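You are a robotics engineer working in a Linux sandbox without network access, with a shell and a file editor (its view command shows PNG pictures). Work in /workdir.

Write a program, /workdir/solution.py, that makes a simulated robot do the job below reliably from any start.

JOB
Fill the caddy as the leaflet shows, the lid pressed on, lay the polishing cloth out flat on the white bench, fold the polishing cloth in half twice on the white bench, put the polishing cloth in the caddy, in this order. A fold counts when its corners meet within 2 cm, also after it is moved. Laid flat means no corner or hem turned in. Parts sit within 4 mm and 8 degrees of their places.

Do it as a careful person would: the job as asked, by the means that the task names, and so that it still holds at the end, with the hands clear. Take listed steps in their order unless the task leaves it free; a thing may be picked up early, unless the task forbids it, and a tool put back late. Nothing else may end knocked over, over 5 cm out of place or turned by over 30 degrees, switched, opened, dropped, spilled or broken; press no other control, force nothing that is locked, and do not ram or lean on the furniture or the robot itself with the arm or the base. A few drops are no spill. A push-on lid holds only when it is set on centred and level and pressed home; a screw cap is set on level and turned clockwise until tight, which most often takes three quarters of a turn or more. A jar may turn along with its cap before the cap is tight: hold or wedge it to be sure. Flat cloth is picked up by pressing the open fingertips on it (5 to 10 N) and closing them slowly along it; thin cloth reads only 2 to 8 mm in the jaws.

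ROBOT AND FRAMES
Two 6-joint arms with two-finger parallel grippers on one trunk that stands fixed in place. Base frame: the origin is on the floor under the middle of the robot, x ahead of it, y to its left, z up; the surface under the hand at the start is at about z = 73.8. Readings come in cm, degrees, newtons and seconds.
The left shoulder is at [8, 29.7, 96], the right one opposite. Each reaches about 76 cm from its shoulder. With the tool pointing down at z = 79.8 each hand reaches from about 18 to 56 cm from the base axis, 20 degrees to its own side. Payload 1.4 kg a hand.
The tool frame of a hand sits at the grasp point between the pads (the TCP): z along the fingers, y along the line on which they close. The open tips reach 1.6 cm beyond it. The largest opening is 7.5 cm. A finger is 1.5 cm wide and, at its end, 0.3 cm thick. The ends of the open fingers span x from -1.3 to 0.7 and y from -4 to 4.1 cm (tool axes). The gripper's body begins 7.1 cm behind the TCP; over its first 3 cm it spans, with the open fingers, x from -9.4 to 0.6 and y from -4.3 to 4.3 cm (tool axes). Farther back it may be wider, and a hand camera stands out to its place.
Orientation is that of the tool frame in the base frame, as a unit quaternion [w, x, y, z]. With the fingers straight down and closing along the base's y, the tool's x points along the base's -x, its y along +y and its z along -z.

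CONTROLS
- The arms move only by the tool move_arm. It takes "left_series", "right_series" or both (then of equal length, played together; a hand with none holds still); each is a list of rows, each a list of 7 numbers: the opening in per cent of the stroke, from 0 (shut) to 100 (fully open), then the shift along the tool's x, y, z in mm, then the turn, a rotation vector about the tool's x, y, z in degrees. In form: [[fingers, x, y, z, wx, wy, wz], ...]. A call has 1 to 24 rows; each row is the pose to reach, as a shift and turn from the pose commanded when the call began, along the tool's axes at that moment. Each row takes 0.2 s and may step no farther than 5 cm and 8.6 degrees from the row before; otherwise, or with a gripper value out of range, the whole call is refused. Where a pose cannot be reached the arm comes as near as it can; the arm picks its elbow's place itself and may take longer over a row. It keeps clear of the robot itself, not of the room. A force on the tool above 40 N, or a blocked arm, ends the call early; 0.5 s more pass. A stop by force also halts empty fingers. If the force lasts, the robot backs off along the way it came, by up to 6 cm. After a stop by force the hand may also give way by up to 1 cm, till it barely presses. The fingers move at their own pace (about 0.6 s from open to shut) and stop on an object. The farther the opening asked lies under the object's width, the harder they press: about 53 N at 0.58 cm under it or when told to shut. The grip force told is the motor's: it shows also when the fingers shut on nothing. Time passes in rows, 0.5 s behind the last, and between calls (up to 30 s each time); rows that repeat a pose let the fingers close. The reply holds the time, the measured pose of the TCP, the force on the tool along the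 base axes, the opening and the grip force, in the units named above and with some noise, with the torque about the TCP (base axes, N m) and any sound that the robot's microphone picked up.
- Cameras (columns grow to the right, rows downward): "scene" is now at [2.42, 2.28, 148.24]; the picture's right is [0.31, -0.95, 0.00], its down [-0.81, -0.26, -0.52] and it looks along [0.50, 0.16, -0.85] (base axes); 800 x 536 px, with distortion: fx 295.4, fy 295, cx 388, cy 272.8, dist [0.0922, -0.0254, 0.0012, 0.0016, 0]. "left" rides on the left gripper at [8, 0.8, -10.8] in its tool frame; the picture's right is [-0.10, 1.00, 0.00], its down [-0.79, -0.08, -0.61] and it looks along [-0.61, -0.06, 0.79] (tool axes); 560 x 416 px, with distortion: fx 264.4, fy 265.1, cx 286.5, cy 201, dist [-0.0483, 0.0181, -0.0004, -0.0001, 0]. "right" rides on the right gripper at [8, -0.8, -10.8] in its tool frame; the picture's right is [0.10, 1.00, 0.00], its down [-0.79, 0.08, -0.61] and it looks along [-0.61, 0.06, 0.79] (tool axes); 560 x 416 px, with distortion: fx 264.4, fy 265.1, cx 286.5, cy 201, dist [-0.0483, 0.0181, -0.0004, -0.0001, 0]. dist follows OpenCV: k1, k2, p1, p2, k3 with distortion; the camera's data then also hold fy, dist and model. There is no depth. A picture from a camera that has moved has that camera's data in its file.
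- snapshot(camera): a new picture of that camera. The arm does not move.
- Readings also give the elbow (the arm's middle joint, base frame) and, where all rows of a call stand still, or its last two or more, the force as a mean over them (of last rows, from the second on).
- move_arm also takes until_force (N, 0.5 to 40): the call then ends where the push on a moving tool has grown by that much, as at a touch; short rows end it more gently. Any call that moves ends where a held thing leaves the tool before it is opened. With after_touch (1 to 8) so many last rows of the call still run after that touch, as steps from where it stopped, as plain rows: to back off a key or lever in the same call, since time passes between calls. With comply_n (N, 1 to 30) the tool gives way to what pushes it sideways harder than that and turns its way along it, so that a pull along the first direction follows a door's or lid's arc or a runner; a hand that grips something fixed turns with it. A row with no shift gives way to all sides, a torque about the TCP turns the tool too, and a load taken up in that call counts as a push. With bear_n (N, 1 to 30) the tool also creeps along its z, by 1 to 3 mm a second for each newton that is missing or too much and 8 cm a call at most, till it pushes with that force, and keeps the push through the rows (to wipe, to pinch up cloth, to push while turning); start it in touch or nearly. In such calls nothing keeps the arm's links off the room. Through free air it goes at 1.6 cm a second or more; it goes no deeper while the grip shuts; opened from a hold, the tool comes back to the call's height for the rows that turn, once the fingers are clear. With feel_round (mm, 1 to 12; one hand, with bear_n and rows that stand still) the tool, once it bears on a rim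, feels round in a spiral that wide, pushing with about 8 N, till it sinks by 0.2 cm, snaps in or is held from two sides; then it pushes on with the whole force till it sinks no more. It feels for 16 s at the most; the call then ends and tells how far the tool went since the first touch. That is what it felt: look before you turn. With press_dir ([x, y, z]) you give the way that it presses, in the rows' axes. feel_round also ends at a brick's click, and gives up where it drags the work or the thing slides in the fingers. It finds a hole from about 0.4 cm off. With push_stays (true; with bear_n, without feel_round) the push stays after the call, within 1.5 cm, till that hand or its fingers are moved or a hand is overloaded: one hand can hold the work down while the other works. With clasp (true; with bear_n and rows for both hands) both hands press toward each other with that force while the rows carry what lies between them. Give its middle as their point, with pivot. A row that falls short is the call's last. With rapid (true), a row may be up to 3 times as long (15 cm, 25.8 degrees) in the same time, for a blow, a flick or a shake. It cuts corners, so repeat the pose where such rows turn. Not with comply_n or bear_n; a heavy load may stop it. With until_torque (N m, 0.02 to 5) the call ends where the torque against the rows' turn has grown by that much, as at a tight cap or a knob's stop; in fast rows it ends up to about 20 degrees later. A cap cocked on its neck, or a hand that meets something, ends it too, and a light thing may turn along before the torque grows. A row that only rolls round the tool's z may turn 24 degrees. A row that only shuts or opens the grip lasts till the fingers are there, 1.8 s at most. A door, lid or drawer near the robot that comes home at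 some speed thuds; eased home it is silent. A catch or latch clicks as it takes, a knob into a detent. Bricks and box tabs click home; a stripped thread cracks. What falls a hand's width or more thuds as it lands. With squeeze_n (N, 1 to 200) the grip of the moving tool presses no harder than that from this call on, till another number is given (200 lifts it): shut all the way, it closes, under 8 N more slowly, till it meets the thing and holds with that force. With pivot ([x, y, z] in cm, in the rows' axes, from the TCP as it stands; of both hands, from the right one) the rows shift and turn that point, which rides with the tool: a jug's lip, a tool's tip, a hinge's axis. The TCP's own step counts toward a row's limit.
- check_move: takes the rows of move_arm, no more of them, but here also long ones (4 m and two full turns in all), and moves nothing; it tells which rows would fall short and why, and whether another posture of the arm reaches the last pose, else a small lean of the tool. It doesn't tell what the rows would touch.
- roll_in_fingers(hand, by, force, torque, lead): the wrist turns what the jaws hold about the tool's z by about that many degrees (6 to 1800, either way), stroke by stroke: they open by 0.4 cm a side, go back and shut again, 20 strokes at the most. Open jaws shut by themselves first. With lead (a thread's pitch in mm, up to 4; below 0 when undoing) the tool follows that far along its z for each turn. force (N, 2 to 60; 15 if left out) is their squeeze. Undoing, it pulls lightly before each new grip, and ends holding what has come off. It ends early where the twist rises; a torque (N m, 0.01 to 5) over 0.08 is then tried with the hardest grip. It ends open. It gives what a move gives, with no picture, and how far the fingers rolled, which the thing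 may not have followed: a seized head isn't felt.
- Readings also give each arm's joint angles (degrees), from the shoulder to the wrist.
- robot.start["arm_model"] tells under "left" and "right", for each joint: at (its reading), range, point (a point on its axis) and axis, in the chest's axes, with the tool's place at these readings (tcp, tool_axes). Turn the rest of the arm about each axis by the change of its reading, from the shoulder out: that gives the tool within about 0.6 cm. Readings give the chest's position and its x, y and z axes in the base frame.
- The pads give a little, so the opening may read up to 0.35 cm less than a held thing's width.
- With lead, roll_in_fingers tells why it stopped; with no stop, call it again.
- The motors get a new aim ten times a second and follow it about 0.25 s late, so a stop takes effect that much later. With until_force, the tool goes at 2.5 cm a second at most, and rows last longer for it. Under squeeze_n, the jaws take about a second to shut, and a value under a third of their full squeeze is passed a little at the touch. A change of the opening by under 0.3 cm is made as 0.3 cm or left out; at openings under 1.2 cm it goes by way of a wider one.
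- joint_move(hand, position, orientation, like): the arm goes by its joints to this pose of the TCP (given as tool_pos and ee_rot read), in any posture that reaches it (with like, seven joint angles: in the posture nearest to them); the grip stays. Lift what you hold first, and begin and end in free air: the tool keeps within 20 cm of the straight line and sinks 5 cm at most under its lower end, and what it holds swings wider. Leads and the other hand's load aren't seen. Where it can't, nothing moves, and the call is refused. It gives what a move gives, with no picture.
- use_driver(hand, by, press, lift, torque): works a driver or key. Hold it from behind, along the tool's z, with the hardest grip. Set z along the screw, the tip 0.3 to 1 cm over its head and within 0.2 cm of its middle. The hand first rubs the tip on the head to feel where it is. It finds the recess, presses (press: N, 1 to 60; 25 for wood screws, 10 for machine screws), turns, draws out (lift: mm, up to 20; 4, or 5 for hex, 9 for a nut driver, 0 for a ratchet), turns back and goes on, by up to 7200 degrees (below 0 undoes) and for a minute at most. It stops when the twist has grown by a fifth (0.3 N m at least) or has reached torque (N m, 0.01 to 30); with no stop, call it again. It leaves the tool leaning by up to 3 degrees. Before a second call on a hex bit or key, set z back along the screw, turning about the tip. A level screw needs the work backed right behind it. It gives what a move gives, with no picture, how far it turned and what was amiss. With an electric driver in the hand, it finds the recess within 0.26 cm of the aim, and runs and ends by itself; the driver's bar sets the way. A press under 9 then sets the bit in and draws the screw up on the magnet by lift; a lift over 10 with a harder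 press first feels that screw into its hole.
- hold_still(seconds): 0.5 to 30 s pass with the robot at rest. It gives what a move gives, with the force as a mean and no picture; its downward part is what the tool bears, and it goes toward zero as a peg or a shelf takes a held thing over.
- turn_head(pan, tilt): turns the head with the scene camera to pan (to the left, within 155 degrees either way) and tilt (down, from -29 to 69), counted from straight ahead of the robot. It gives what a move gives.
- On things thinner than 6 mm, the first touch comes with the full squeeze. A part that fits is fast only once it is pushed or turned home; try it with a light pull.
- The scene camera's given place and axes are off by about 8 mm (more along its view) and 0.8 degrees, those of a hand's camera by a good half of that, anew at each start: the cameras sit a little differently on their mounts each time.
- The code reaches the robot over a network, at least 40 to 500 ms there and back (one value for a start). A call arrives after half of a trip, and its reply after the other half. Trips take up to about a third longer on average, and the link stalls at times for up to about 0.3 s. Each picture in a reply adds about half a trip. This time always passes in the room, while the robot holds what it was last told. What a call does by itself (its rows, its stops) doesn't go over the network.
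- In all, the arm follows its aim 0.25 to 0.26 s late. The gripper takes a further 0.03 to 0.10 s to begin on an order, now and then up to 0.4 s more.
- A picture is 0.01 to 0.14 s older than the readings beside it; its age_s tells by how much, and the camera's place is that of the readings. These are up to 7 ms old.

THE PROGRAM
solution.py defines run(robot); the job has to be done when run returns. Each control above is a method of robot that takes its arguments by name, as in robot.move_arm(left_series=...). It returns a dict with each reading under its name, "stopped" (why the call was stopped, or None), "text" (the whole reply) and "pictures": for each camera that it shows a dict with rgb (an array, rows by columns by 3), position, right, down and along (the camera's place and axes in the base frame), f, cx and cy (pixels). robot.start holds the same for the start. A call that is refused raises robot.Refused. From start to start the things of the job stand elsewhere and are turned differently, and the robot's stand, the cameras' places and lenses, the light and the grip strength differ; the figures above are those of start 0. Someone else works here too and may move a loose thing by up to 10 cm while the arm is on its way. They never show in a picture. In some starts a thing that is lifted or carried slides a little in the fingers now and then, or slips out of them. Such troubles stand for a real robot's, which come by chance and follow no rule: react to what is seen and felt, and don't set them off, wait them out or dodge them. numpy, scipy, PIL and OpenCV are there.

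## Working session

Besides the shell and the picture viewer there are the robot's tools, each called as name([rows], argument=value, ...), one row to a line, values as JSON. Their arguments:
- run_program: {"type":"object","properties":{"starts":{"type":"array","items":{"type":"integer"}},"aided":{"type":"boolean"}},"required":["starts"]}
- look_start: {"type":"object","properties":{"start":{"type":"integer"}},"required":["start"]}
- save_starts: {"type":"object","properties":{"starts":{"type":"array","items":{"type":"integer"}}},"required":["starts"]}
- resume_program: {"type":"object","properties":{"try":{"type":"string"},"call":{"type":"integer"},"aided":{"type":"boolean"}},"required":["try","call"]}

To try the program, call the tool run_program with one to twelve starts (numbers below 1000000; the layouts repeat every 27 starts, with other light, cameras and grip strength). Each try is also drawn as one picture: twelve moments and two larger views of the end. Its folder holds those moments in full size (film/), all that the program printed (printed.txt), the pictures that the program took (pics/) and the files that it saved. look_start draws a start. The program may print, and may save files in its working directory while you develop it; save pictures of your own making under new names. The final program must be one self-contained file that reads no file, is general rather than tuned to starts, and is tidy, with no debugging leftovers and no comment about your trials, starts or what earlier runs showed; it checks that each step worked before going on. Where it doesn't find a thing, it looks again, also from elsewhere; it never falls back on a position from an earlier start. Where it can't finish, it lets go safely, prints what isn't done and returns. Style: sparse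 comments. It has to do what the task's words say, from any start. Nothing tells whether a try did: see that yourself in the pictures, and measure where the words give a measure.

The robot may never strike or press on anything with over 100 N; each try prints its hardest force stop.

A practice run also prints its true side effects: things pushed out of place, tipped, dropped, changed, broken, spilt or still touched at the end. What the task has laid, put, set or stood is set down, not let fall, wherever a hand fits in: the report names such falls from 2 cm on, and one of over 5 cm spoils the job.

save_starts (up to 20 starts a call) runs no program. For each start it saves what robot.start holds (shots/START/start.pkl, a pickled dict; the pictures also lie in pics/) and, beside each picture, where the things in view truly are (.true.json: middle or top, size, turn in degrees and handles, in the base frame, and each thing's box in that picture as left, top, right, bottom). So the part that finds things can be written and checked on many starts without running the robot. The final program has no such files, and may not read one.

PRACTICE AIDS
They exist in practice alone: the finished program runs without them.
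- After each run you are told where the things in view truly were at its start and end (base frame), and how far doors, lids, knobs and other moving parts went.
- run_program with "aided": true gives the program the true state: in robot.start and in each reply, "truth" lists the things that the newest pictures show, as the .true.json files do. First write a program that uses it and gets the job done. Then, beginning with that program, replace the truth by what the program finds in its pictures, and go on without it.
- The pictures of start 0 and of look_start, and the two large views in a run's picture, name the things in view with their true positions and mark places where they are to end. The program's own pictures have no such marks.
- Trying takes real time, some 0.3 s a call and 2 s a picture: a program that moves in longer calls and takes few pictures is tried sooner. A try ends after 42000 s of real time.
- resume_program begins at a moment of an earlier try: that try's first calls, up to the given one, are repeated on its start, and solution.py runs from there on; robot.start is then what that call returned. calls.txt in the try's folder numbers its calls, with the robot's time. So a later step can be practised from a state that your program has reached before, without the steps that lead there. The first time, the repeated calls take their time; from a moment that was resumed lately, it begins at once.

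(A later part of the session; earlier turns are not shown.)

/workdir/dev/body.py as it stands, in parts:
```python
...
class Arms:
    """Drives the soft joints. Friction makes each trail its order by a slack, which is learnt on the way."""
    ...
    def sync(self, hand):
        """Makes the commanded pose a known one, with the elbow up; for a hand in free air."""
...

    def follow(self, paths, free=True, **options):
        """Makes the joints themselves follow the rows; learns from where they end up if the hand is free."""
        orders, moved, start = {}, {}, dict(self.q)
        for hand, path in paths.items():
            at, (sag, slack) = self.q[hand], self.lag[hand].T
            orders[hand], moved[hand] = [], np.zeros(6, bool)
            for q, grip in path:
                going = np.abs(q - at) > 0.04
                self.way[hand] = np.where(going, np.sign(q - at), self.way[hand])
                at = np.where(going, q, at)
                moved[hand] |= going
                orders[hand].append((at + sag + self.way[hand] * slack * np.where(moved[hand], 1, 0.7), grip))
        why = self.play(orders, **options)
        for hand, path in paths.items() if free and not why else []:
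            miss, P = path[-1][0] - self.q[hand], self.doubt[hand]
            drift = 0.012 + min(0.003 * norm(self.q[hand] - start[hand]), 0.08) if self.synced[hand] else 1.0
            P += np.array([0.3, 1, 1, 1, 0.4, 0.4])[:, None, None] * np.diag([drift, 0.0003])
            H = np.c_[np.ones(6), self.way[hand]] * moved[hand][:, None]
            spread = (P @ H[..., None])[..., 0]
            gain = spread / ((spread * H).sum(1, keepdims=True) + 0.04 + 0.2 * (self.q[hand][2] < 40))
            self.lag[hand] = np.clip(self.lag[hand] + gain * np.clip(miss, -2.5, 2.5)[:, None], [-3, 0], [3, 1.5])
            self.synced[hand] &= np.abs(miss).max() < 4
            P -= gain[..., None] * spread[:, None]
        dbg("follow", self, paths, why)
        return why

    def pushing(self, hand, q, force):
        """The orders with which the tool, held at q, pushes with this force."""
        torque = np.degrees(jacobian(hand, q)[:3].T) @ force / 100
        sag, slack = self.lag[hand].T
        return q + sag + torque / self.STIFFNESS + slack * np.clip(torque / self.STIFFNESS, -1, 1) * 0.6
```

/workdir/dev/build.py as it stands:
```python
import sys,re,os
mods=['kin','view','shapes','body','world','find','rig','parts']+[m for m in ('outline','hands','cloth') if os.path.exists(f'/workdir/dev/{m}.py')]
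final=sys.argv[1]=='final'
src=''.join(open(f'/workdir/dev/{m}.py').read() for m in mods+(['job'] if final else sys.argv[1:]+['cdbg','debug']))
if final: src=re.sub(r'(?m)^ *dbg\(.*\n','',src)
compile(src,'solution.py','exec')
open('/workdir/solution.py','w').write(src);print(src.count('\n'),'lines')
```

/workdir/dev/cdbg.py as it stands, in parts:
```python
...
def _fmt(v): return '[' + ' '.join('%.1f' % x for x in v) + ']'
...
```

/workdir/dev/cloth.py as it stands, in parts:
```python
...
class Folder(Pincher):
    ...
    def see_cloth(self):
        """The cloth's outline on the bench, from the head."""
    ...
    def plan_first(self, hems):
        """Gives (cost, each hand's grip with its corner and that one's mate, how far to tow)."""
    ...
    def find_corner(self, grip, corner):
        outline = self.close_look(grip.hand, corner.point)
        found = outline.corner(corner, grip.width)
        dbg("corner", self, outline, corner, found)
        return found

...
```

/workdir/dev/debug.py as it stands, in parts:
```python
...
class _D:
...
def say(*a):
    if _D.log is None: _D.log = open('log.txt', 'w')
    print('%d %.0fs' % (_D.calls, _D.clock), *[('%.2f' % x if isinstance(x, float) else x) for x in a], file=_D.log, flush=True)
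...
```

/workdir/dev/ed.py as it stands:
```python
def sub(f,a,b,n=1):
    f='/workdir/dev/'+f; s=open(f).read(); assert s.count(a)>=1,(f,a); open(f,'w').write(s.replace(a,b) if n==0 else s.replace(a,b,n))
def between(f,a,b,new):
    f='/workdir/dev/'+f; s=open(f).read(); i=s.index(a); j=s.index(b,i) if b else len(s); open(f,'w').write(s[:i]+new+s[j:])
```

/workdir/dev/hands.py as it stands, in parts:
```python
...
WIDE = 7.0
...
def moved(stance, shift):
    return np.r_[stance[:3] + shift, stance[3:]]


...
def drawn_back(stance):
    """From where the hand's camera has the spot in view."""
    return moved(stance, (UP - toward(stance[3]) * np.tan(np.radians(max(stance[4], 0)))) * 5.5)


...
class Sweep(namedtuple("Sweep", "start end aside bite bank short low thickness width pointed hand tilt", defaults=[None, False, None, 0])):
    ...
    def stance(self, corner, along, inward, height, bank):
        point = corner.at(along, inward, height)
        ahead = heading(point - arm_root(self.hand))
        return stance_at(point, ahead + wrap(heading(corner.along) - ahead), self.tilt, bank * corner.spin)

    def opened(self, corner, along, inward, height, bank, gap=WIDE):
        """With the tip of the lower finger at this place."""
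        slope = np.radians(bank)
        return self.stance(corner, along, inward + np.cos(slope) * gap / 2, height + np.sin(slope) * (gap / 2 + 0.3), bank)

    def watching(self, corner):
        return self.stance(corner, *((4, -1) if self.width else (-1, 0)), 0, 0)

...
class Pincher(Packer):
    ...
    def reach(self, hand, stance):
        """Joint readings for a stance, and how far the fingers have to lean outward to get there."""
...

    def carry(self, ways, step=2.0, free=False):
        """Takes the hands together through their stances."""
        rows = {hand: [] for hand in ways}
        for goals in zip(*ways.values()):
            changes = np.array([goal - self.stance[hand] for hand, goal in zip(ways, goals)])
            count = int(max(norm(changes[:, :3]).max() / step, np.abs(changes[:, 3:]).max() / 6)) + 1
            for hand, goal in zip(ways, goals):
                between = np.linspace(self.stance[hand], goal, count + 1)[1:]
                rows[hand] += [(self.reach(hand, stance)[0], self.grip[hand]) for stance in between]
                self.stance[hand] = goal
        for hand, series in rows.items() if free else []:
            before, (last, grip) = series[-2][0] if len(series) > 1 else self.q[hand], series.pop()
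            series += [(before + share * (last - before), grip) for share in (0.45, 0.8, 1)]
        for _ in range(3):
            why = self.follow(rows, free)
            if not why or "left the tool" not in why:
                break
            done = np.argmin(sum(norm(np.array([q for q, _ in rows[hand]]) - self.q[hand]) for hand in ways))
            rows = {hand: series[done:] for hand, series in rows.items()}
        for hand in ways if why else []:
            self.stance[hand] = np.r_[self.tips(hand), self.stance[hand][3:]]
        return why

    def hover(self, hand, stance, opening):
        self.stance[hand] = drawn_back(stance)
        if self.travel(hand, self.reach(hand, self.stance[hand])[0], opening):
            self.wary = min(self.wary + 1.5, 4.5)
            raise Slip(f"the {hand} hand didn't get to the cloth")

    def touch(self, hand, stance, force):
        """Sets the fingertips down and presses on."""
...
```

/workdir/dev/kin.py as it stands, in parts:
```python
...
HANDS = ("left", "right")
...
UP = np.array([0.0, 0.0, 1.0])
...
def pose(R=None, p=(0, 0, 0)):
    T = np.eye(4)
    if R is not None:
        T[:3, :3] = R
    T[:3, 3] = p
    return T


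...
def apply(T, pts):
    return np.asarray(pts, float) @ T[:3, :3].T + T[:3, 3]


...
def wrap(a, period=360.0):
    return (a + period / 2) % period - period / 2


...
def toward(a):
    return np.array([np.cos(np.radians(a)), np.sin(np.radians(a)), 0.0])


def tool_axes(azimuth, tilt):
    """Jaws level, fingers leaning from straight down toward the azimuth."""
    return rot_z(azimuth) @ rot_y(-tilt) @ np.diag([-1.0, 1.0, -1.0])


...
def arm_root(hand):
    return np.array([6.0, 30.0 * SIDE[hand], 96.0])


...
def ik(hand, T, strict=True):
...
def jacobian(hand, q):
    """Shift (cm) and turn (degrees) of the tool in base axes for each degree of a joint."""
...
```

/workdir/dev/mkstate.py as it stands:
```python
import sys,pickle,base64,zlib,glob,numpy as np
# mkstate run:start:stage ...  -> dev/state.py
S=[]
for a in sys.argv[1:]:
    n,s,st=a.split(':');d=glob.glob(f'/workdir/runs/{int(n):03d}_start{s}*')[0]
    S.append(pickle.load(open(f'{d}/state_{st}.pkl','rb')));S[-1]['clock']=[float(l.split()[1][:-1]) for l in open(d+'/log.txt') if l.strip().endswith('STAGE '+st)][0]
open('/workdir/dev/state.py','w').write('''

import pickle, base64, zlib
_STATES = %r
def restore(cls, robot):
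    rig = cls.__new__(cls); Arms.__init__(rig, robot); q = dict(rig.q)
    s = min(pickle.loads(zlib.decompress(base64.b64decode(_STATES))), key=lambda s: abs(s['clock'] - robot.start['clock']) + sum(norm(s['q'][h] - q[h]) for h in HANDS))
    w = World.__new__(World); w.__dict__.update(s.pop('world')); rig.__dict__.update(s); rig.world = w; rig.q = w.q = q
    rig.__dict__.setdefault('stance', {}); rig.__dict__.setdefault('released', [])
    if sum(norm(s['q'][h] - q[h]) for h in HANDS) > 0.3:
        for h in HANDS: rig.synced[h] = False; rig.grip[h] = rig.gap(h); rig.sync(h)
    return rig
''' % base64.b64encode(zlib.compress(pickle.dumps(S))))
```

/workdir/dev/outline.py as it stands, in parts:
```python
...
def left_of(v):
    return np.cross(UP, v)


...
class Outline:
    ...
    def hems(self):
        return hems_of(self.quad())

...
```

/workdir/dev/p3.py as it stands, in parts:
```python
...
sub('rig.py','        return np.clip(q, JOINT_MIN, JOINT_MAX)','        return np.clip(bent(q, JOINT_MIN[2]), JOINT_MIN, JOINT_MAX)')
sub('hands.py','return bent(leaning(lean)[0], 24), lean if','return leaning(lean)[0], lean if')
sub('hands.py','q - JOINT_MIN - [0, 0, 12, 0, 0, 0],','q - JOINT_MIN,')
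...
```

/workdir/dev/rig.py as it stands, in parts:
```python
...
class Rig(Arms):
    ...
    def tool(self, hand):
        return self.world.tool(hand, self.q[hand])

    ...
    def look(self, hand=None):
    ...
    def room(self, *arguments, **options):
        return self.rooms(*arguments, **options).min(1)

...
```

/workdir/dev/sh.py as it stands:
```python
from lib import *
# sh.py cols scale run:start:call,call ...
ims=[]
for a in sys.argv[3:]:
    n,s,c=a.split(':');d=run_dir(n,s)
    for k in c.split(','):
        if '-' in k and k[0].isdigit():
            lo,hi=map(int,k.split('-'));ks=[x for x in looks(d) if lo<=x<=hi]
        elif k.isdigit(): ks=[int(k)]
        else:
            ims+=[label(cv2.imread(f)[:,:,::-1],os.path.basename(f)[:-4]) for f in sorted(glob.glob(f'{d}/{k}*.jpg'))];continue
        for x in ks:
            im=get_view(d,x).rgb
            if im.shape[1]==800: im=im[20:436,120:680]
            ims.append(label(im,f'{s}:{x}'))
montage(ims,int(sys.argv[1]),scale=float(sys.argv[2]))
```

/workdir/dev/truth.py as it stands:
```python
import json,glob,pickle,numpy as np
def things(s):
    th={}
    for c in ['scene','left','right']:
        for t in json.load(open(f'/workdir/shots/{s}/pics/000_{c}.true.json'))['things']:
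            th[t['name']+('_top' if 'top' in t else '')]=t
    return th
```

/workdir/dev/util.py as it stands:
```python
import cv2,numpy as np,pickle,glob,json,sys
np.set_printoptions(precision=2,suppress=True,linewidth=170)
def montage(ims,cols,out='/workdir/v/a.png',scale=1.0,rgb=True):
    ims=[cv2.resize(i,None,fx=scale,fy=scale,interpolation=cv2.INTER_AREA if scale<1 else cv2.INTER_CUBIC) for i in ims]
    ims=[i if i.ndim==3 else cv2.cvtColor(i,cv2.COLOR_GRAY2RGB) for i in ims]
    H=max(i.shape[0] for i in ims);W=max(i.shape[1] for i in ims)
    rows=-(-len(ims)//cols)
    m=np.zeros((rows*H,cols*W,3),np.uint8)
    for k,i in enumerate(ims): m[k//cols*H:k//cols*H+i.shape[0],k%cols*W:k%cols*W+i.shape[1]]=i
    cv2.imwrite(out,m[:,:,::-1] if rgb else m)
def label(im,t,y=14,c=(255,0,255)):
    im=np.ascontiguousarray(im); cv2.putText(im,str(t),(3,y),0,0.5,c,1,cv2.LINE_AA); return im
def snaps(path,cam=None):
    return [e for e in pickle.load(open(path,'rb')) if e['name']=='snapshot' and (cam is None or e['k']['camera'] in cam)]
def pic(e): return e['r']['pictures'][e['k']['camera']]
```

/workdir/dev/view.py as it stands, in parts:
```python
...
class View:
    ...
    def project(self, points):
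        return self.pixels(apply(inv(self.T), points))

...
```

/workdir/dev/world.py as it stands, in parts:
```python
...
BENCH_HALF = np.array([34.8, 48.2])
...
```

```bash
cd /workdir/dev && sed -n 1,24p body.py; sed -n 84,99p body.py; cat > t52.py <<'E'
from lib import *
for r in (30,40,50):
    T=pose(tool_axes(0,12),[6+r,30,75]);rig=Folder.__new__(Folder)
    q=ik('left',T) if 'ik' in globals() else None
    q=q[0] if isinstance(q,tuple) else q
    J=jacobian('left',q)[:3];C=J@np.diag(1/Arms.STIFFNESS)@np.degrees(J.T)/100
    print(r,q.round(),'\n',C.round(3))
E
python t52.py; grep -n "^def " kin.py; python sh.py 5 0.72 116:135:m314,m355 116:138:m298,m311,m535 116:149:m300,m339,m421,m434,m788 116:142:m535 116:147:m461,m475 116:143:m458 116:141:m742
```

```text
# ---------------------------------------------------------------- the robot's body

STROKE = 7.5
FINGER_OUTLINE = np.array([[0.77, 1.96, -4.86], [0.7, 0.67, -1.58], [0.64, 0.13, 1.55], [0.0, 0, 1.37],
                           [-0.65, 0, 1.26], [-2.12, 0, -0.54], [-4.02, 0, -3.57]])
FINGER_BODY = np.array([[x, y, z] for z, far, thick in (
    (1.4, -0.65, 0.3), (0.6, -1.25, 0.4), (-0.3, -2.0, 0.5), (-1.3, -2.6, 0.7), (-2.4, -3.3, 1.05),
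    (-3.6, -4.05, 1.5), (-5.2, -5.1, 2.15), (-7.1, -6.2, 2.3))
    for x in np.linspace(0.72, far, 3 if z > -2 else 5) for y in (0, thick)])
FINGER_SLIDE = np.vstack([rectangle([-4.3, 0.3, z], [5.1, 2.2]) for z in (-6.8, -9.5)])
PALM = np.array([[x, y, z] for x in np.linspace(-9.4, 0.7, 6) for y in np.linspace(-4.3, 4.3, 5)
                 for z in (-6.9, -10.2) if z > -8 or abs(y) > 4])
CAMERA_SIZE = 1.6
SHELF = Box([23.5, 81, 4])
SHELF_AT = np.array([3.5, 0, 85.6])
BALL = unit([[a, b, c] for a in (-1, 0, 1) for b in (-1, 0, 1) for c in (-1, 0, 1) if a or b or c])


def both_fingers(points, gap):
    return [(points + [0, gap / 2, 0]) * [1, s, 1] for s in (1, -1)]


class Arms:
    """Drives the soft joints. Friction makes each trail its order by a slack, which is learnt on the way."""

    STIFFNESS = np.array([1.3, 1.25, 1.3, 0.37, 0.25, 0.25])

    def __init__(self, robot):
        self.robot = robot
        self.q, self.heard = {}, []
        self.synced = dict.fromkeys(HANDS, False)
        self.read(robot.start)
        self.order = dict(self.q)
        self.way = {hand: np.zeros(6) for hand in HANDS}
        self.lag = {hand: np.c_[np.zeros(6), [0.26, 0.88, 0.56, 0.5, 0.48, 0.38]] for hand in HANDS}
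        self.doubt = {hand: np.tile(np.diag([0.1, 0.02]), (6, 1, 1)) for hand in HANDS}
        self.grip = {hand: self.gap(hand) if self.state[hand + "_finger_force"] < 5 else 0.0 for hand in HANDS}

30 [  0.  27. 129.  11.   0.  -0.] 
 [[0.61 0.   0.18]
 [0.   0.33 0.  ]
 [0.18 0.   0.14]]
40 [  0.  43. 101.  25.   0.  -0.] 
 [[0.56 0.   0.23]
 [0.   0.42 0.  ]
 [0.23 0.   0.26]]
50 [ 0. 63. 60. 45.  0. -0.] 
 [[0.49 0.   0.26]
 [0.   0.54 0.  ]
 [0.26 0.   0.4 ]]
20:def unit(v):
25:def norm(v):
29:def rot_x(a):
34:def rot_y(a):
39:def rot_z(a):
44:def rot_vec(v):
48:def turn_of(R):
52:def pose(R=None, p=(0, 0, 0)):
60:def inv(T):
64:def apply(T, pts):
68:def shifted(T, d):
72:def twist(v):
76:def untwist(T):
80:def blend(A, B, t):
84:def wrap(a, period=360.0):
88:def heading(v):
92:def toward(a):
96:def tool_axes(azimuth, tilt):
111:def arm_root(hand):
115:def chain(hand, q):
129:def fk(hand, q):
133:def ik(hand, T, strict=True):
156:def jacobian(hand, q):
```

View /workdir/v/a.png

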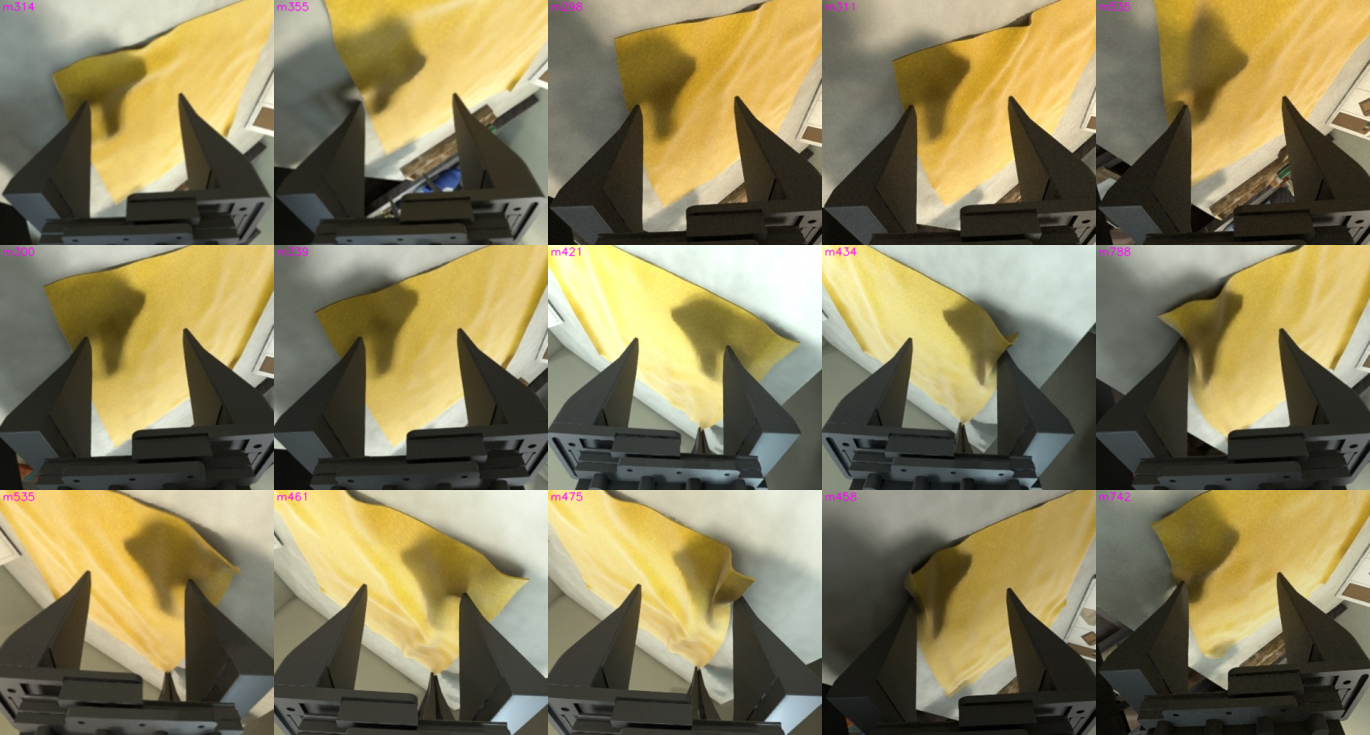

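```bash
cd /workdir/dev && cp body.py bak/body_117.py; cp hands.py bak/hands_117.py; cp cloth.py bak/cloth_117.py; cp outline.py bak/outline_117.py; python - <<'E'
from ed import *
sub('body.py','def follow(self, paths, free=True, **options):','def follow(self, paths, free=True, press=0.0, **options):')
sub('body.py','''                orders[hand].append((at + sag + self.way[hand] * slack * np.where(moved[hand], 1, 0.7), grip))
''','''                lead = self.way[hand] * slack * np.where(moved[hand], 1, 0.7) + self.give(hand, q, -UP * press)
                orders[hand].append((at + sag + lead, grip))
''')
sub('body.py','''    def pushing(self, hand, q, force):
''','''    def give(self, hand, q, force):
        return np.degrees(jacobian(hand, q)[:3].T) @ force / 100 / self.STIFFNESS

    def pushing(self, hand, q, force):
''')
sub('body.py','''        torque = np.degrees(jacobian(hand, q)[:3].T) @ force / 100
        sag, slack = self.lag[hand].T
        return q + sag + torque / self.STIFFNESS + slack * np.clip(torque / self.STIFFNESS, -1, 1) * 0.6''','''        give, (sag, slack) = self.give(hand, q, force), self.lag[hand].T
        return q + sag + give + slack * np.clip(give, -1, 1) * 0.6''')
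sub('hands.py','def carry(self, ways, step=2.0, free=False):','def carry(self, ways, step=2.0, free=False, press=0.0):')
sub('hands.py','why = self.follow(rows, free)','why = self.follow(rows, free, press)')
E
cat > c20.py <<'E'

def run(robot):
    rig = restore(Folder, robot); rig.sides = []
    outline = rig.see_cloth()
    cost, holds, tow = rig.plan_first(outline.hems())
    holds = [list(h) for h in holds]
    for grip, corner, _ in holds: rig.hover(grip.hand, grip.watching(corner), WIDE)
    crops = []
    for press, bank, dt in TRIALS:
        for hold in holds:
            grip, corner, _ = hold; hand = grip.hand
            corner = hold[1] = rig.find_corner(grip, corner) or corner
            grip = grip._replace(tilt=grip.tilt + dt)
            steps = ((11.8, -0.6, 0, bank), (10.5, -0.6, -0.2, bank), (6, 0.6, -0.2, bank), (4, 1.2, 0, 24))
            way = [grip.opened(corner, *s) for s in steps]
            rig.grip[hand] = WIDE; rig.touch(hand, way[0], 2)
            dz = rig.tips(hand)[2] - way[0][2]; way = [moved(s, UP * dz) for s in way]
            rig.carry({hand: way[1:3]}, 0.5, press=press)
            A = np.array([corner.along, corner.inward, UP]); e1 = A @ (rig.tips(hand) - way[2][:3])
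            rig.carry({hand: way[3:]}, 0.5, press=press / 3)
            e2 = A @ (rig.tips(hand) - way[3][:3])
            v = rig.look(hand); T = rig.tool(hand)
            tips = apply(T, np.array([[0.6, s * 3.5, 1.5] for s in (1, -1)])); u = v.project(tips[np.argmin(tips[:, 2])]).astype(int)
            im = np.pad(v.rgb, ((90, 90), (90, 90), (0, 0)))[u[1] + 20:u[1] + 160, u[0] + 20:u[0] + 160].copy()
            cv2.putText(im, '%s p%.1f b%d t%d' % (hand[0], press, bank, grip.tilt), (2, 12), 0, 0.45, (255, 0, 255), 1); crops.append(im)
            cv2.imwrite('w%03d.jpg' % _D.calls, im[:, :, ::-1])
            say('TRIAL', hand[0], press, bank, grip.tilt, 'lean', rig.reach(hand, way[0])[1], 'dz %.2f' % dz, _fmt(e1), _fmt(e2))
            rig.carry({hand: [moved(way[3], -corner.inward * 2.5 + UP * 0.8), drawn_back(grip.watching(corner))]}); rig.sync(hand)
TRIALS = [(p, b, t) for t in (0, -12) for p, b in ((0, 15), (2, 15), (2, 6), (0, 6), (2, 24), (4, 15))]
MAXN = 7; LIMIT = 1800
E
python mkstate.py 116:135:s304 116:149:s291 116:138:s288 70:62:s237 102:62:s53 104:62:s39 && python build.py state c20
```

```text
3050 lines
```

resume_program(try="116_start149", call=291, aided=true)

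```text
start 149: the program ran to its end; ended at 785 s after 238 calls; force stops 0; side effects: none; picture: runs/117_start149/film.png
truly, at the start (base frame, cm): caddy middle [50.2, -36.1, 76.1], turned -97.0 degrees; beeswax tin middle [51.2, 0.6, 76.8], turned 15.0 degrees; round wax brush middle [64.7, -13.8, 80.1], turned -127.0 degrees; small oil flask middle [34.9, -18.2, 78.7], turned 148.0 degrees; cork block middle [42.6, -12.4, 77.0], turned 74.0 degrees; tin lid middle [37.1, 2.1, 75.1], turned -96.0 degrees; polishing cloth middle [47.1, 21.7, 76.9], its own corners [[51.0, 19.1, 74.7], [58.5, 24.7, 77.2], [47.0, 27.3, 74.7], [37.0, 15.6, 74.7]], 21% lying open; white bench top [63.0, -1.7, 74.6], turned -94.0 degrees; caddy top [46.2, -35.6, 75.2], turned -97.0 degrees; brush stand middle [55.2, -14.1, 75.8], turned -94.0 degrees
truly, at the end (base frame, cm): caddy middle [50.2, -36.1, 76.1], turned -97.0 degrees; round wax brush middle [61.1, -35.4, 80.7], turned -159.0 degrees; polishing cloth middle [48.8, 2.8, 75.0], its own corners [[55.3, 22.4, 75.4], [29.9, 7.0, 74.7], [39.9, -14.0, 74.8], [65.1, -4.5, 76.4]], 86% lying open; white bench top [63.0, -1.7, 74.6], turned -94.0 degrees; caddy top [46.2, -35.6, 75.2], turned -97.0 degrees; brush stand middle [55.2, -14.1, 75.8], turned -94.0 degrees; leaflet middle [82.5, -2.6, 87.9], turned -95.0 degrees
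a99 real 269s
```

```bash
cd /workdir/dev; grep -E "TRIAL|corner" /workdir/runs/117_*/log.txt | cut -d' ' -f3- | sed 's/seen-true.*//' | paste - - ; python sh.py 8 1.2 117:149:w
```

```text
  corner [-0.2 -0.3] 	TRIAL l 0 15 12 lean 0 dz -0.06 [0.0 0.5 0.2] [0.0 -0.1 0.1]
  corner [ 1.1 -0.6] 	TRIAL r 0 15 24 lean 0 dz 0.07 [0.5 -0.1 0.3] [-0.0 0.1 -0.0]
  corner [ 8.3 -3.9] 	TRIAL l 2 15 12 lean 0 dz -0.00 [1.3 -0.2 -0.1] [0.0 -0.2 -0.1]
  corner [-5.2  3.3] 	TRIAL r 2 15 24 lean 0 dz -0.06 [0.8 0.0 0.3] [0.2 -0.0 0.0]
  corner [ 6.4 -3.5] 	TRIAL l 2 6 12 lean 0 dz 1.12 [4.2 -1.4 -0.1] [-0.1 -0.0 -0.4]
  corner [-5.5  3.5] 	TRIAL r 2 6 24 lean 0 dz -0.05 [0.8 -0.2 0.2] [0.1 -0.1 -0.1]
  corner [ 8.  -3.7] 	TRIAL l 0 6 12 lean 0 dz 2.51 [4.7 -1.0 0.2] [6.7 -1.3 -1.1]
  corner [-3.9  2.4] 	TRIAL r 0 6 24 lean 0 dz 5.07 [-5.1 -6.0 0.2] [-3.1 -6.3 -1.2]
  corner [ 0.  -0.2] 	TRIAL l 2 24 12 lean 0 dz 1.50 [4.4 -0.3 0.2] [6.5 -0.6 0.0]
  corner [-0. -0.] 	TRIAL r 2 24 24 lean 0 dz 3.88 [-5.3 -5.7 0.2] [-3.3 -6.3 0.0]
  corner [ 0. -0.] 	TRIAL l 4 15 12 lean 0 dz 1.80 [4.7 -0.5 0.2] [6.7 -0.9 -0.6]
  corner [ 0. -0.] 	TRIAL r 4 15 24 lean 0 dz 4.33 [-5.5 -5.4 0.2] [-3.5 -5.8 -0.6]
  corner [ 0. -0.] 	TRIAL l 0 15 0 lean 0 dz 1.78 [4.6 -0.5 0.2] [6.6 -1.0 -0.6]
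  corner [0.  0.1] 	TRIAL r 0 15 12 lean 0 dz 4.33 [-5.5 -5.5 0.2] [-3.5 -5.9 -0.6]
  corner [0. 0.] 	TRIAL l 2 15 0 lean 0 dz 1.77 [4.5 -0.5 0.2] [6.5 -1.0 -0.6]
  corner [ 0. -0.] 	TRIAL r 2 15 12 lean 0 dz 4.33 [-5.5 -5.5 0.2] [-3.5 -5.9 -0.6]
  corner [ 0. -0.] 	TRIAL l 2 6 0 lean 0 dz 2.35 [4.6 -0.6 0.2] [6.6 -1.0 -1.1]
  corner [-0.  0.] 	TRIAL r 2 6 12 lean 0 dz 4.91 [-5.5 -5.6 0.2] [-3.5 -5.9 -1.1]
  corner [ 0. -0.] 	TRIAL l 0 6 0 lean 0 dz 2.35 [4.6 -0.6 0.2] [6.6 -1.0 -1.1]
  corner [0. 0.] 	TRIAL r 0 6 12 lean 0 dz 4.91 [-5.5 -5.6 0.2] [-3.5 -5.9 -1.1]
  corner [-0.  0.] 	TRIAL l 2 24 0 lean 0 dz 1.20 [4.6 -0.4 0.2] [6.6 -1.0 0.0]
  corner [-0. -0.] 	TRIAL r 2 24 12 lean 0 dz 3.77 [-5.5 -5.3 0.2] [-3.5 -5.9 0.0]
  corner [ 0. -0.] 	TRIAL l 4 15 0 lean 0 dz 1.77 [4.6 -0.5 0.2] [6.6 -1.0 -0.6]
  corner [ 0. -0.] 	TRIAL r 4 15 12 lean 0 dz 4.33 [-5.5 -5.5 0.2] [-3.5 -5.9 -0.6]
```

View /workdir/v/a.png

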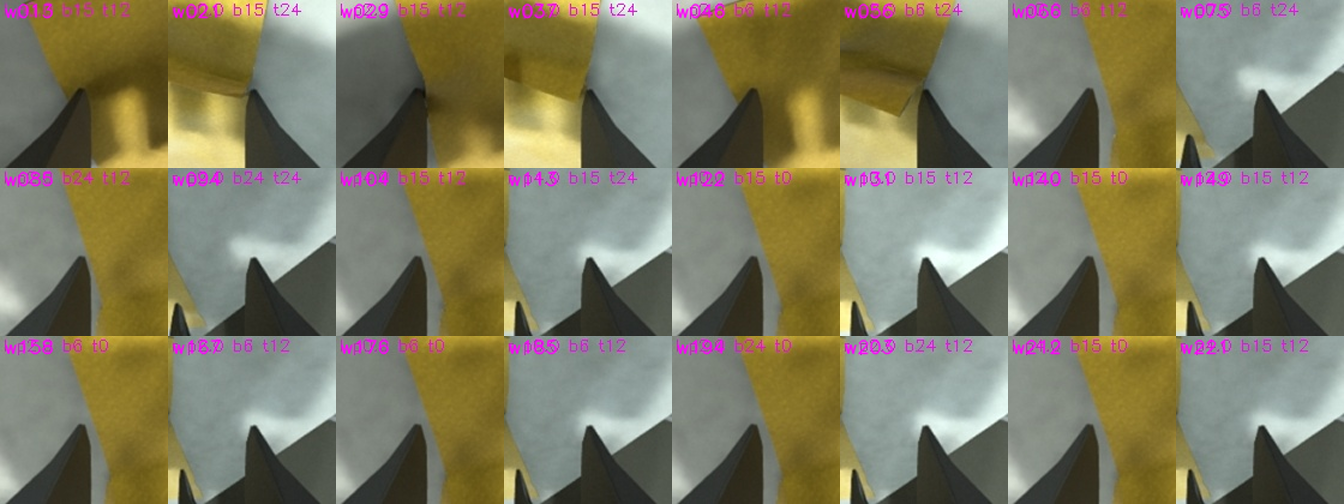

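```bash
cd /workdir/dev && cat > c20.py <<'E'

def run(robot):
    rig = restore(Folder, robot); rig.sides = []
    outline = rig.see_cloth()
    cost, holds, tow = rig.plan_first(outline.hems())
    holds = [list(h) for h in holds]
    for grip, corner, _ in holds: rig.hover(grip.hand, grip.watching(corner), WIDE)
    for hold, other in (holds, holds[::-1]):
        pin = other[0].stance(other[1], 2, 5, 0, 0); rig.touch(other[0].hand, pin, 4)
        for press, bank, dt in TRIALS:
            grip, corner, _ = hold; hand = grip.hand
            corner = hold[1] = rig.find_corner(grip, corner) or corner
            grip = grip._replace(tilt=grip.tilt + dt)
            steps = ((10.8, -0.6, 0, bank), (9.8, -0.6, -0.2, bank), (5.5, 0.6, -0.2, bank), (3.5, 1.2, 0, 24))
            way = [grip.opened(corner, *s) for s in steps]
            rig.grip[hand] = WIDE; rig.touch(hand, way[0], 2)
            dz = rig.tips(hand)[2] - way[0][2]; way = [moved(s, UP * dz) for s in way]
            if rig.carry({hand: way[1:3]}, 0.5, press=press): raise KeyError('stuck')
            A = np.array([corner.along, corner.inward, UP]); e1 = A @ (rig.tips(hand) - way[2][:3])
            rig.carry({hand: way[3:]}, 0.5, press=press / 3)
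            e2 = A @ (rig.tips(hand) - way[3][:3])
            v = rig.look(hand); T = rig.tool(hand)
            tips = apply(T, np.array([[0.6, s * 3.5, 1.5] for s in (1, -1)])); u = v.project(tips[np.argmin(tips[:, 2])]).astype(int)
            im = np.pad(v.rgb, ((90, 90), (90, 90), (0, 0)))[u[1] + 20:u[1] + 160, u[0] + 20:u[0] + 160].copy()
            cv2.putText(im, '%s p%.1f b%d t%d' % (hand[0], press, bank, grip.tilt), (2, 135), 0, 0.45, (255, 0, 255), 1)
            cv2.imwrite('w%03d.jpg' % _D.calls, im[:, :, ::-1])
            say('TRIAL', hand[0], press, bank, grip.tilt, 'lean', rig.reach(hand, way[0])[1], 'dz %.2f' % dz, _fmt(e1), _fmt(e2))
            rig.carry({hand: [moved(way[3], -corner.inward * 2.5 + UP * 0.8), drawn_back(grip.watching(corner))]}); rig.sync(hand)
        rig.carry({other[0].hand: [moved(pin, UP * 3), drawn_back(other[0].watching(other[1]))]})
TRIALS = [(p, b, t) for t in (0, -12) for p, b in ((0, 15), (2, 15), (2, 6), (2, 24))]
MAXN = 7; LIMIT = 1800
E
python build.py state c20
```

```text
3051 lines
```

resume_program(try="116_start149", call=291, aided=true)

```text
start 149: the program ran to its end; ended at 793 s after 145 calls; force stops 0; side effects: none; picture: runs/118_start149/film.png
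truly, at the start (base frame, cm): caddy middle [50.2, -36.1, 76.1], turned -97.0 degrees; beeswax tin middle [51.2, 0.6, 76.8], turned 15.0 degrees; round wax brush middle [64.7, -13.8, 80.1], turned -127.0 degrees; small oil flask middle [34.9, -18.2, 78.7], turned 148.0 degrees; cork block middle [42.6, -12.4, 77.0], turned 74.0 degrees; tin lid middle [37.1, 2.1, 75.1], turned -96.0 degrees; polishing cloth middle [47.1, 21.7, 76.9], its own corners [[51.0, 19.1, 74.7], [58.5, 24.7, 77.2], [47.0, 27.3, 74.7], [37.0, 15.6, 74.7]], 21% lying open; white bench top [63.0, -1.7, 74.6], turned -94.0 degrees; caddy top [46.2, -35.6, 75.2], turned -97.0 degrees; brush stand middle [55.2, -14.1, 75.8], turned -94.0 degrees
truly, at the end (base frame, cm): caddy middle [50.2, -36.1, 76.1], turned -97.0 degrees; round wax brush middle [61.1, -35.4, 80.7], turned -159.0 degrees; small oil flask middle [60.7, -39.8, 79.3], turned 10.0 degrees; tin lid middle [61.7, -30.2, 79.3], turned -144.0 degrees; polishing cloth middle [50.8, 11.2, 74.8], its own corners [[68.8, 21.4, 75.3], [40.2, 29.0, 74.8], [33.1, 0.7, 74.9], [59.8, -5.5, 76.4]], 96% lying open; white bench top [63.0, -1.7, 74.6], turned -94.0 degrees
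a99 real 687s
```

```bash
cd /workdir/dev; grep -E "TRIAL|corner" /workdir/runs/118_*/log.txt | cut -d' ' -f3- | sed 's/seen-true.*//' | paste - - ; python sh.py 8 1.2 118:149:w
```

```text
  corner [-0.2 -0.3] 	TRIAL l 0 15 12 lean 0 dz -0.16 [0.1 0.5 0.2] [0.1 -0.0 0.1]
  corner [-0.2  0.1] 	TRIAL l 2 15 12 lean 0 dz -0.03 [0.7 -0.3 -0.2] [0.1 -0.2 -0.2]
  corner [-0. -0.] 	TRIAL l 2 6 12 lean 0 dz -0.18 [1.7 -0.3 -0.1] [0.8 -0.4 -0.2]
  corner [-0.   0.1] 	TRIAL l 2 24 12 lean 0 dz -0.06 [1.0 -0.8 -0.3] [0.5 -0.1 -0.1]
  corner [-0.  -0.1] 	TRIAL l 0 15 0 lean 0 dz -0.06 [0.2 0.5 0.4] [0.0 -0.0 0.1]
  corner [0. 0.] 	TRIAL l 2 15 0 lean 0 dz -0.13 [4.3 -1.4 -0.3] [0.6 -0.0 -0.2]
  corner [0.  0.1] 	TRIAL l 2 6 0 lean 0 dz -0.03 [0.6 -0.4 -0.2] [0.2 -0.2 -0.2]
  corner [-0.  0.] 	TRIAL l 2 24 0 lean 0 dz -0.02 [4.2 -1.6 -0.5] [0.5 -0.6 -0.2]
  corner [ 1.2 -0.4] 	TRIAL r 0 15 24 lean 0 dz 0.05 [1.0 -0.2 0.3] [0.5 -0.0 -0.0]
  corner [-0.1  0.4] 	TRIAL r 2 15 24 lean 0 dz 0.05 [1.2 -0.3 0.3] [0.5 -0.1 0.1]
  corner [-0. -0.] 	TRIAL r 2 6 24 lean 0 dz 0.07 [1.1 -0.4 0.2] [0.3 -0.1 -0.0]
  corner [0.1 0. ] 	TRIAL r 2 24 24 lean 0 dz 0.10 [1.2 -0.3 0.2] [0.8 0.0 0.0]
  corner [-0.1  0.1] 	TRIAL r 0 15 12 lean 0 dz 0.06 [0.8 0.0 0.3] [0.3 0.0 0.1]
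  corner [-0.2 -0.2] 	TRIAL r 2 15 12 lean 0 dz 0.10 [1.7 -0.3 0.1] [0.5 0.0 -0.1]
  corner [0. 0.] 	TRIAL r 2 6 12 lean 0 dz 0.08 [1.6 -0.2 0.3] [0.4 0.0 0.0]
  corner [-0.  0.] 	TRIAL r 2 24 12 lean 0 dz 0.07 [2.2 -0.6 0.1] [1.3 -0.3 -0.1]
```

View /workdir/v/a.png

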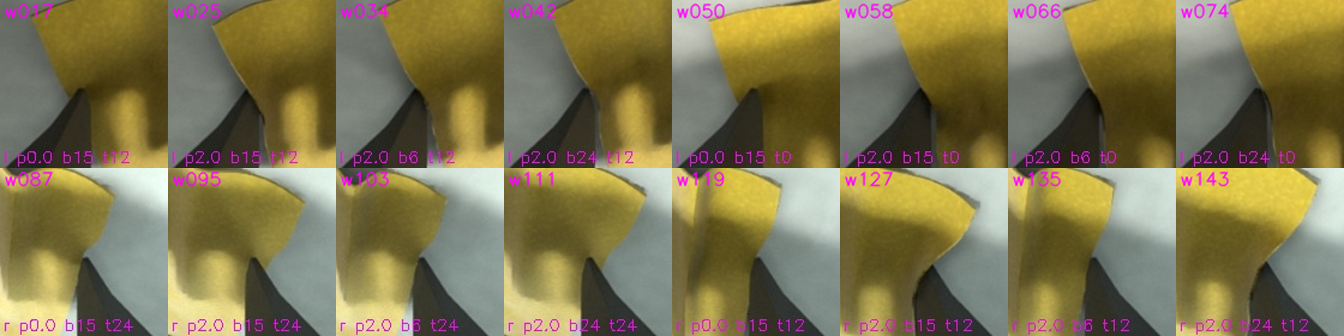

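```bash
cd /workdir/dev && cat truth.py t31.py; cat > t52.py <<'E'
from lib import *
for s in range(27):
    t=things(s);b=t['white bench'] if 'white bench' in t else t['white bench_top'];c=t['caddy'];p=np.array(b.get('top',b.get('centre')));yaw=wrap(b.get('turn_deg',b.get('yaw',b.get('turn',0)))+90)
    n=toward(yaw);e=p-n*BENCH_HALF[0];w=p+left_of(n)*BENCH_HALF[1]
    print(s,'yaw %.0f z %.1f edge from L %.0f R %.0f shelf %.0f %.0f| wall from L %.0f | caddy from wall %.0f depth %.0f'%(yaw,p[2],*[(e-arm_root(h))@n for h in HANDS],*[(e-[15.25,y,0])@n for y in (30,-5)],(w-arm_root('left'))@left_of(n),(w-c['centre'])@left_of(n),(c['centre']-e)@n), 'stand %.0f %.0f'%((w-t['brush stand']['centre'])@left_of(n),(t['brush stand']['centre']-e)@n) if 'brush stand' in t else '')
E
python t52.py
```

```text
import json,glob,pickle,numpy as np
def things(s):
    th={}
    for c in ['scene','left','right']:
        for t in json.load(open(f'/workdir/shots/{s}/pics/000_{c}.true.json'))['things']:
            th[t['name']+('_top' if 'top' in t else '')]=t
    return th
from t6 import *
import lib
exec(open('cdbg.py').read())
def lay(s):
    for k in range(6):
        if os.path.exists(f'/workdir/shots/{s+27*k}/start.pkl'):
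            r=fake(s+27*k)
            if 'caddy' in r.world.on: break
    r.__class__=Folder;r.wary=0;r.heap=r.heap[:0]
    for n in PARTS: r.world.put(n,r.seat(n),on='caddy')
    return r
def chain_plan(r,S):
    c,*p=r.plan_first(square_hems(S,CLOTH_SIDE));out=' F1 %.1f '%c
    if c>1e9: return out
    out+=_plan(p);M={g.hand:m for g,_,m in p[0]};side=-M['left'].inward
    c,*p=r.plan_second(hems_of(np.array([M['left'].at(0,FOLDED),M['right'].at(0,FOLDED),M['right'].point,M['left'].point])),side);out+=' |F2 %.1f '%c
    if c>1e9: return out
    out+=_plan(p);m=p[2];loose=Corner(m.at(FOLDED,0),-m.along,m.inward) if m.along@side>0 else m
    c,*p=r.plan_stow(loose)
    if c>5:
        b,*sh=r.plan_shove(loose);out+=' |%.1f shove %.1f'%(c,b)
        if b+1<c:
            out+=' %s %d %s'%(sh[0][0],sh[2],(sh[1][-1]-sh[1][0])[:2].astype(int));loose=loose.swung(sh[2],sh[1][0,:3]).shifted((sh[1][-1]-sh[1][0])[:3]);c,*p=r.plan_stow(loose)
    return out+' |stow %.1f '%c+(_plan(p) if c<1e9 else '')
if __name__=='__main__':
  for s in map(int,sys.argv[1:]):
    r=lay(s);t=time.time();lib.dbg=lambda k,*a:k=='site' and globals().update(SC=a[1]);S=r.site=r.find_site()
    print(s,'%.1f'%SC,S[:2,3].astype(int),round(heading(S[:3,0])),'%.0fs'%(time.time()-t),chain_plan(r,S),'%.0fs'%(time.time()-t),flush=True)
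0 yaw 9 z 73.8 edge from L 14 R 23 shelf 5 10| wall from L 30 | caddy from wall 78 depth 19 stand 61 28
1 yaw 5 z 74.6 edge from L 21 R 26 shelf 11 14| wall from L 20 | caddy from wall 79 depth 26 stand 58 34
2 yaw -32 z 73.5 edge from L 36 R 4 shelf 28 10| wall from L 21 | caddy from wall 80 depth 25 stand 61 28
3 yaw -6 z 73.0 edge from L 23 R 17 shelf 14 10| wall from L 22 | caddy from wall 78 depth 16 stand 61 28
4 yaw -5 z 73.3 edge from L 21 R 16 shelf 12 9| wall from L 20 | caddy from wall 80 depth 22 stand 61 28
5 yaw -7 z 73.3 edge from L 20 R 13 shelf 11 6| wall from L 22 | caddy from wall 81 depth 23 stand 61 28
6 yaw -12 z 74.8 edge from L 25 R 12 shelf 16 8| wall from L 18 | caddy from wall 78 depth 24 stand 61 28
7 yaw 8 z 75.0 edge from L 17 R 25 shelf 8 13| wall from L 21 | caddy from wall 80 depth 23 stand 61 28
8 yaw 2 z 73.0 edge from L 18 R 20 shelf 9 10| wall from L 15 | caddy from wall 82 depth 17 stand 61 28
9 yaw -9 z 73.6 edge from L 29 R 19 shelf 19 14| wall from L 16 | caddy from wall 83 depth 27 stand 61 28
10 yaw -15 z 74.7 edge from L 26 R 11 shelf 17 8| wall from L 18 | caddy from wall 80 depth 21 stand 61 28
11 yaw -12 z 74.2 edge from L 26 R 14 shelf 17 10| wall from L 20 | caddy from wall 80 depth 22 stand 61 28
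12 yaw 7 z 74.6 edge from L 22 R 29 shelf 12 17| wall from L 21 | caddy from wall 80 depth 20 stand 61 28
13 yaw 10 z 73.7 edge from L 12 R 22 shelf 3 9| wall from L 23 | caddy from wall 80 depth 20 stand 61 28
14 yaw -4 z 74.0 edge from L 24 R 20 shelf 15 13| wall from L 21 | caddy from wall 83 depth 24 stand 61 28
15 yaw 1 z 75.0 edge from L 17 R 18 shelf 8 9| wall from L 16 | caddy from wall 79 depth 18 stand 61 28
16 yaw 14 z 74.9 edge from L 11 R 25 shelf 2 10| wall from L 20 | caddy from wall 80 depth 24 stand 61 28
17 yaw -6 z 73.5 edge from L 37 R 31 shelf 28 24| wall from L 27 | caddy from wall 79 depth 26 
18 yaw -36 z 74.8 edge from L 47 R 11 shelf 39 18| wall from L 22 | caddy from wall 81 depth 24 stand 61 28
19 yaw -6 z 73.3 edge from L 19 R 13 shelf 10 7| wall from L 16 | caddy from wall 80 depth 26 stand 61 28
20 yaw 1 z 74.6 edge from L 22 R 23 shelf 13 14| wall from L 18 | caddy from wall 79 depth 25 stand 61 28
21 yaw 3 z 73.4 edge from L 17 R 20 shelf 8 9| wall from L 18 | caddy from wall 80 depth 23 stand 61 28
22 yaw -8 z 74.8 edge from L 23 R 14 shelf 13 9| wall from L 16 | caddy from wall 79 depth 18 stand 61 28
23 yaw 6 z 74.1 edge from L 8 R 15 shelf -1 3| wall from L 16 | caddy from wall 81 depth 19 stand 61 28
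24 yaw 2 z 74.5 edge from L 15 R 17 shelf 6 7| wall from L 21 | caddy from wall 79 depth 27 stand 61 28
25 yaw 14 z 73.5 edge from L 17 R 31 shelf 8 16| wall from L 27 | caddy from wall 79 depth 22 stand 61 28
26 yaw -54 z 74.6 edge from L 52 R 4 shelf 47 19| wall from L 25 | caddy from wall 80 depth 19 stand 61 28
```

```bash
cd /workdir/dev && python - <<'E'
from ed import *
f='c20.py'
sub(f,"for hold, other in (holds, holds[::-1]):","for hold, other in (holds[::-1], holds):")
sub(f,"for press, bank, dt in TRIALS:","for press, bank, end, t0, t1, run0 in TRIALS[hold[0].hand]:")
between(f,"            grip = grip._replace(tilt=grip.tilt + dt)","            rig.grip[hand] = WIDE",'''            steps = ((0, -0.4, 0, bank), (0.15, -0.3, -0.2, bank), (0.4, 0.4, -0.2, bank), (0.7, 1.1, -0.2, end), (1, 2.0, 0.2, end))
            way = [grip._replace(tilt=t0 + min(1, 1.4 * k) * (t1 - t0)).opened(corner, run0 + k * (2.3 - run0), *s) for k, *s in steps]
            leans = [rig.reach(hand, s)[1] for s in way]; room = rig.room(hand, [rig.reach(hand, s)[0] for s in way], WIDE, skip=['cloth'])
            if max(leans) > 6 or room.min() < 0.3: say('TRIAL skip', leans, room); continue
''')
sub(f,"way[1:3]","way[1:4]");sub(f,"way[3:]","way[4:]");sub(f,"way[3]","way[4]",0);sub(f,"way[2][:3]","way[3][:3]")
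sub(f,"'%s p%.1f b%d t%d' % (hand[0], press, bank, grip.tilt)","'%s b%d>%d t%d>%d' % (hand[0], bank, end, t0, t1)")
sub(f,"press, bank, grip.tilt, 'lean', rig.reach(hand, way[0])[1]","press, bank, end, t0, t1, run0, 'lean', max(leans), _fmt(room)")
sub(f,"TRIALS = [(p, b, t) for t in (0, -12) for p, b in ((0, 15), (2, 15), (2, 6), (2, 24))]","TRIALS = dict(right=[(2, 42, 42, 0, 0, 2.4), (2, 42, 42, 12, 0, 8), (2, 32, 42, 12, 0, 8), (2, 20, 42, 12, 0, 8), (2, 20, 42, 24, 0, 9), (2, 20, 32, 12, 0, 8)], left=[(1.5, 42, 42, 0, 0, 2.4), (1.5, 42, 42, 12, 0, 8), (1.5, 32, 32, 12, 0, 8), (1.5, 20, 32, 12, 0, 8)])")
E
sed -n 12,24p c20.py | cut -c1-80; python build.py state c20
```

```text
            corner = hold[1] = rig.find_corner(grip, corner) or corner
            steps = ((0, -0.4, 0, bank), (0.15, -0.3, -0.2, bank), (0.4, 0.4, -0
            way = [grip._replace(tilt=t0 + min(1, 1.4 * k) * (t1 - t0)).opened(c
            leans = [rig.reach(hand, s)[1] for s in way]; room = rig.room(hand, 
            if max(leans) > 6 or room.min() < 0.3: say('TRIAL skip', leans, room
            rig.grip[hand] = WIDE; rig.touch(hand, way[0], 2)
            dz = rig.tips(hand)[2] - way[0][2]; way = [moved(s, UP * dz) for s i
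            if rig.carry({hand: way[1:4]}, 0.5, press=press): raise KeyError('st
            A = np.array([corner.along, corner.inward, UP]); e1 = A @ (rig.tips(
            rig.carry({hand: way[4:]}, 0.5, press=press / 3)
            e2 = A @ (rig.tips(hand) - way[4][:3])
            v = rig.look(hand); T = rig.tool(hand)
            tips = apply(T, np.array([[0.6, s * 3.5, 1.5] for s in (1, -1)])); u
3052 lines
```

resume_program(try="116_start149", call=291, aided=true)

```text
start 149: the program ran to its end; ended at 596 s after 43 calls; force stops 1, the hardest at 44 N; side effects: wk cloth is still touched; picture: runs/119_start149/film.png
truly, at the start (base frame, cm): caddy middle [50.2, -36.1, 76.1], turned -97.0 degrees; beeswax tin middle [51.2, 0.6, 76.8], turned 15.0 degrees; round wax brush middle [64.7, -13.8, 80.1], turned -127.0 degrees; small oil flask middle [34.9, -18.2, 78.7], turned 148.0 degrees; cork block middle [42.6, -12.4, 77.0], turned 74.0 degrees; tin lid middle [37.1, 2.1, 75.1], turned -96.0 degrees; polishing cloth middle [47.1, 21.7, 76.9], its own corners [[51.0, 19.1, 74.7], [58.5, 24.7, 77.2], [47.0, 27.3, 74.7], [37.0, 15.6, 74.7]], 21% lying open; white bench top [63.0, -1.7, 74.6], turned -94.0 degrees; caddy top [46.2, -35.6, 75.2], turned -97.0 degrees; brush stand middle [55.2, -14.1, 75.8], turned -94.0 degrees
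truly, at the end (base frame, cm): caddy middle [50.2, -36.1, 76.1], turned -97.0 degrees; round wax brush middle [61.1, -35.4, 80.7], turned -159.0 degrees; small oil flask middle [60.7, -39.8, 79.3], turned 10.0 degrees; cork block middle [59.9, -45.2, 77.6], turned 83.0 degrees; tin lid middle [61.7, -30.2, 79.3], turned -144.0 degrees; polishing cloth middle [50.8, 11.1, 74.8], its own corners [[68.7, 21.4, 75.3], [40.0, 28.8, 74.8], [33.0, 0.4, 74.9], [59.9, -5.5, 76.4]], 96% lying open; white bench top [63.0, -1.7, 74.6], turned -94.0 degrees; leaflet middle [82.5, -2.6, 87.9], turned -95.0 degrees
KeyError: 'stuck'
a99 real 129s
```

```bash
cd /workdir/dev; grep -E "TRIAL|corner" /workdir/runs/119_*/log.txt | cut -d' ' -f3- | sed 's/seen-true.*//' | paste - - ; python sh.py 6 1.5 119:149:w
```

```text
  corner [ 1.1 -0.6] 	TRIAL r 2 42 42 0 0 2.40 lean 0 [1.5 1.3 1.3 1.3 1.7] dz 0.02 [0.1 -0.5 0.1] [0.6 -0.1 0.3]
  corner [-0.1  0.6] 	TRIAL r 2 42 42 12 0 8 lean 0 [0.6 0.4 0.4 1.0 1.7] dz 0.08 [1.6 -0.5 0.1] [0.8 -0.3 -0.1]
  corner [-0.1  0.1] 	TRIAL skip [0, 0, 0, 0, 0] [-0.31 -0.3  -0.03  1.01  1.71]
  corner [ 0. -0.] 	TRIAL skip [0, 0, 0, 0, 0] [-1.09 -0.87 -0.18  1.01  1.71]
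  corner [0. 0.] 	TRIAL skip [0, 0, 0, 0, 0] [0.66 0.3  0.12 0.75 1.71]
  corner [-0.  0.] 	TRIAL skip [0, 0, 0, 0, 0] [-1.1  -0.87 -0.18  0.83  1.72]
  corner [-0.1 -0.4] 	
```

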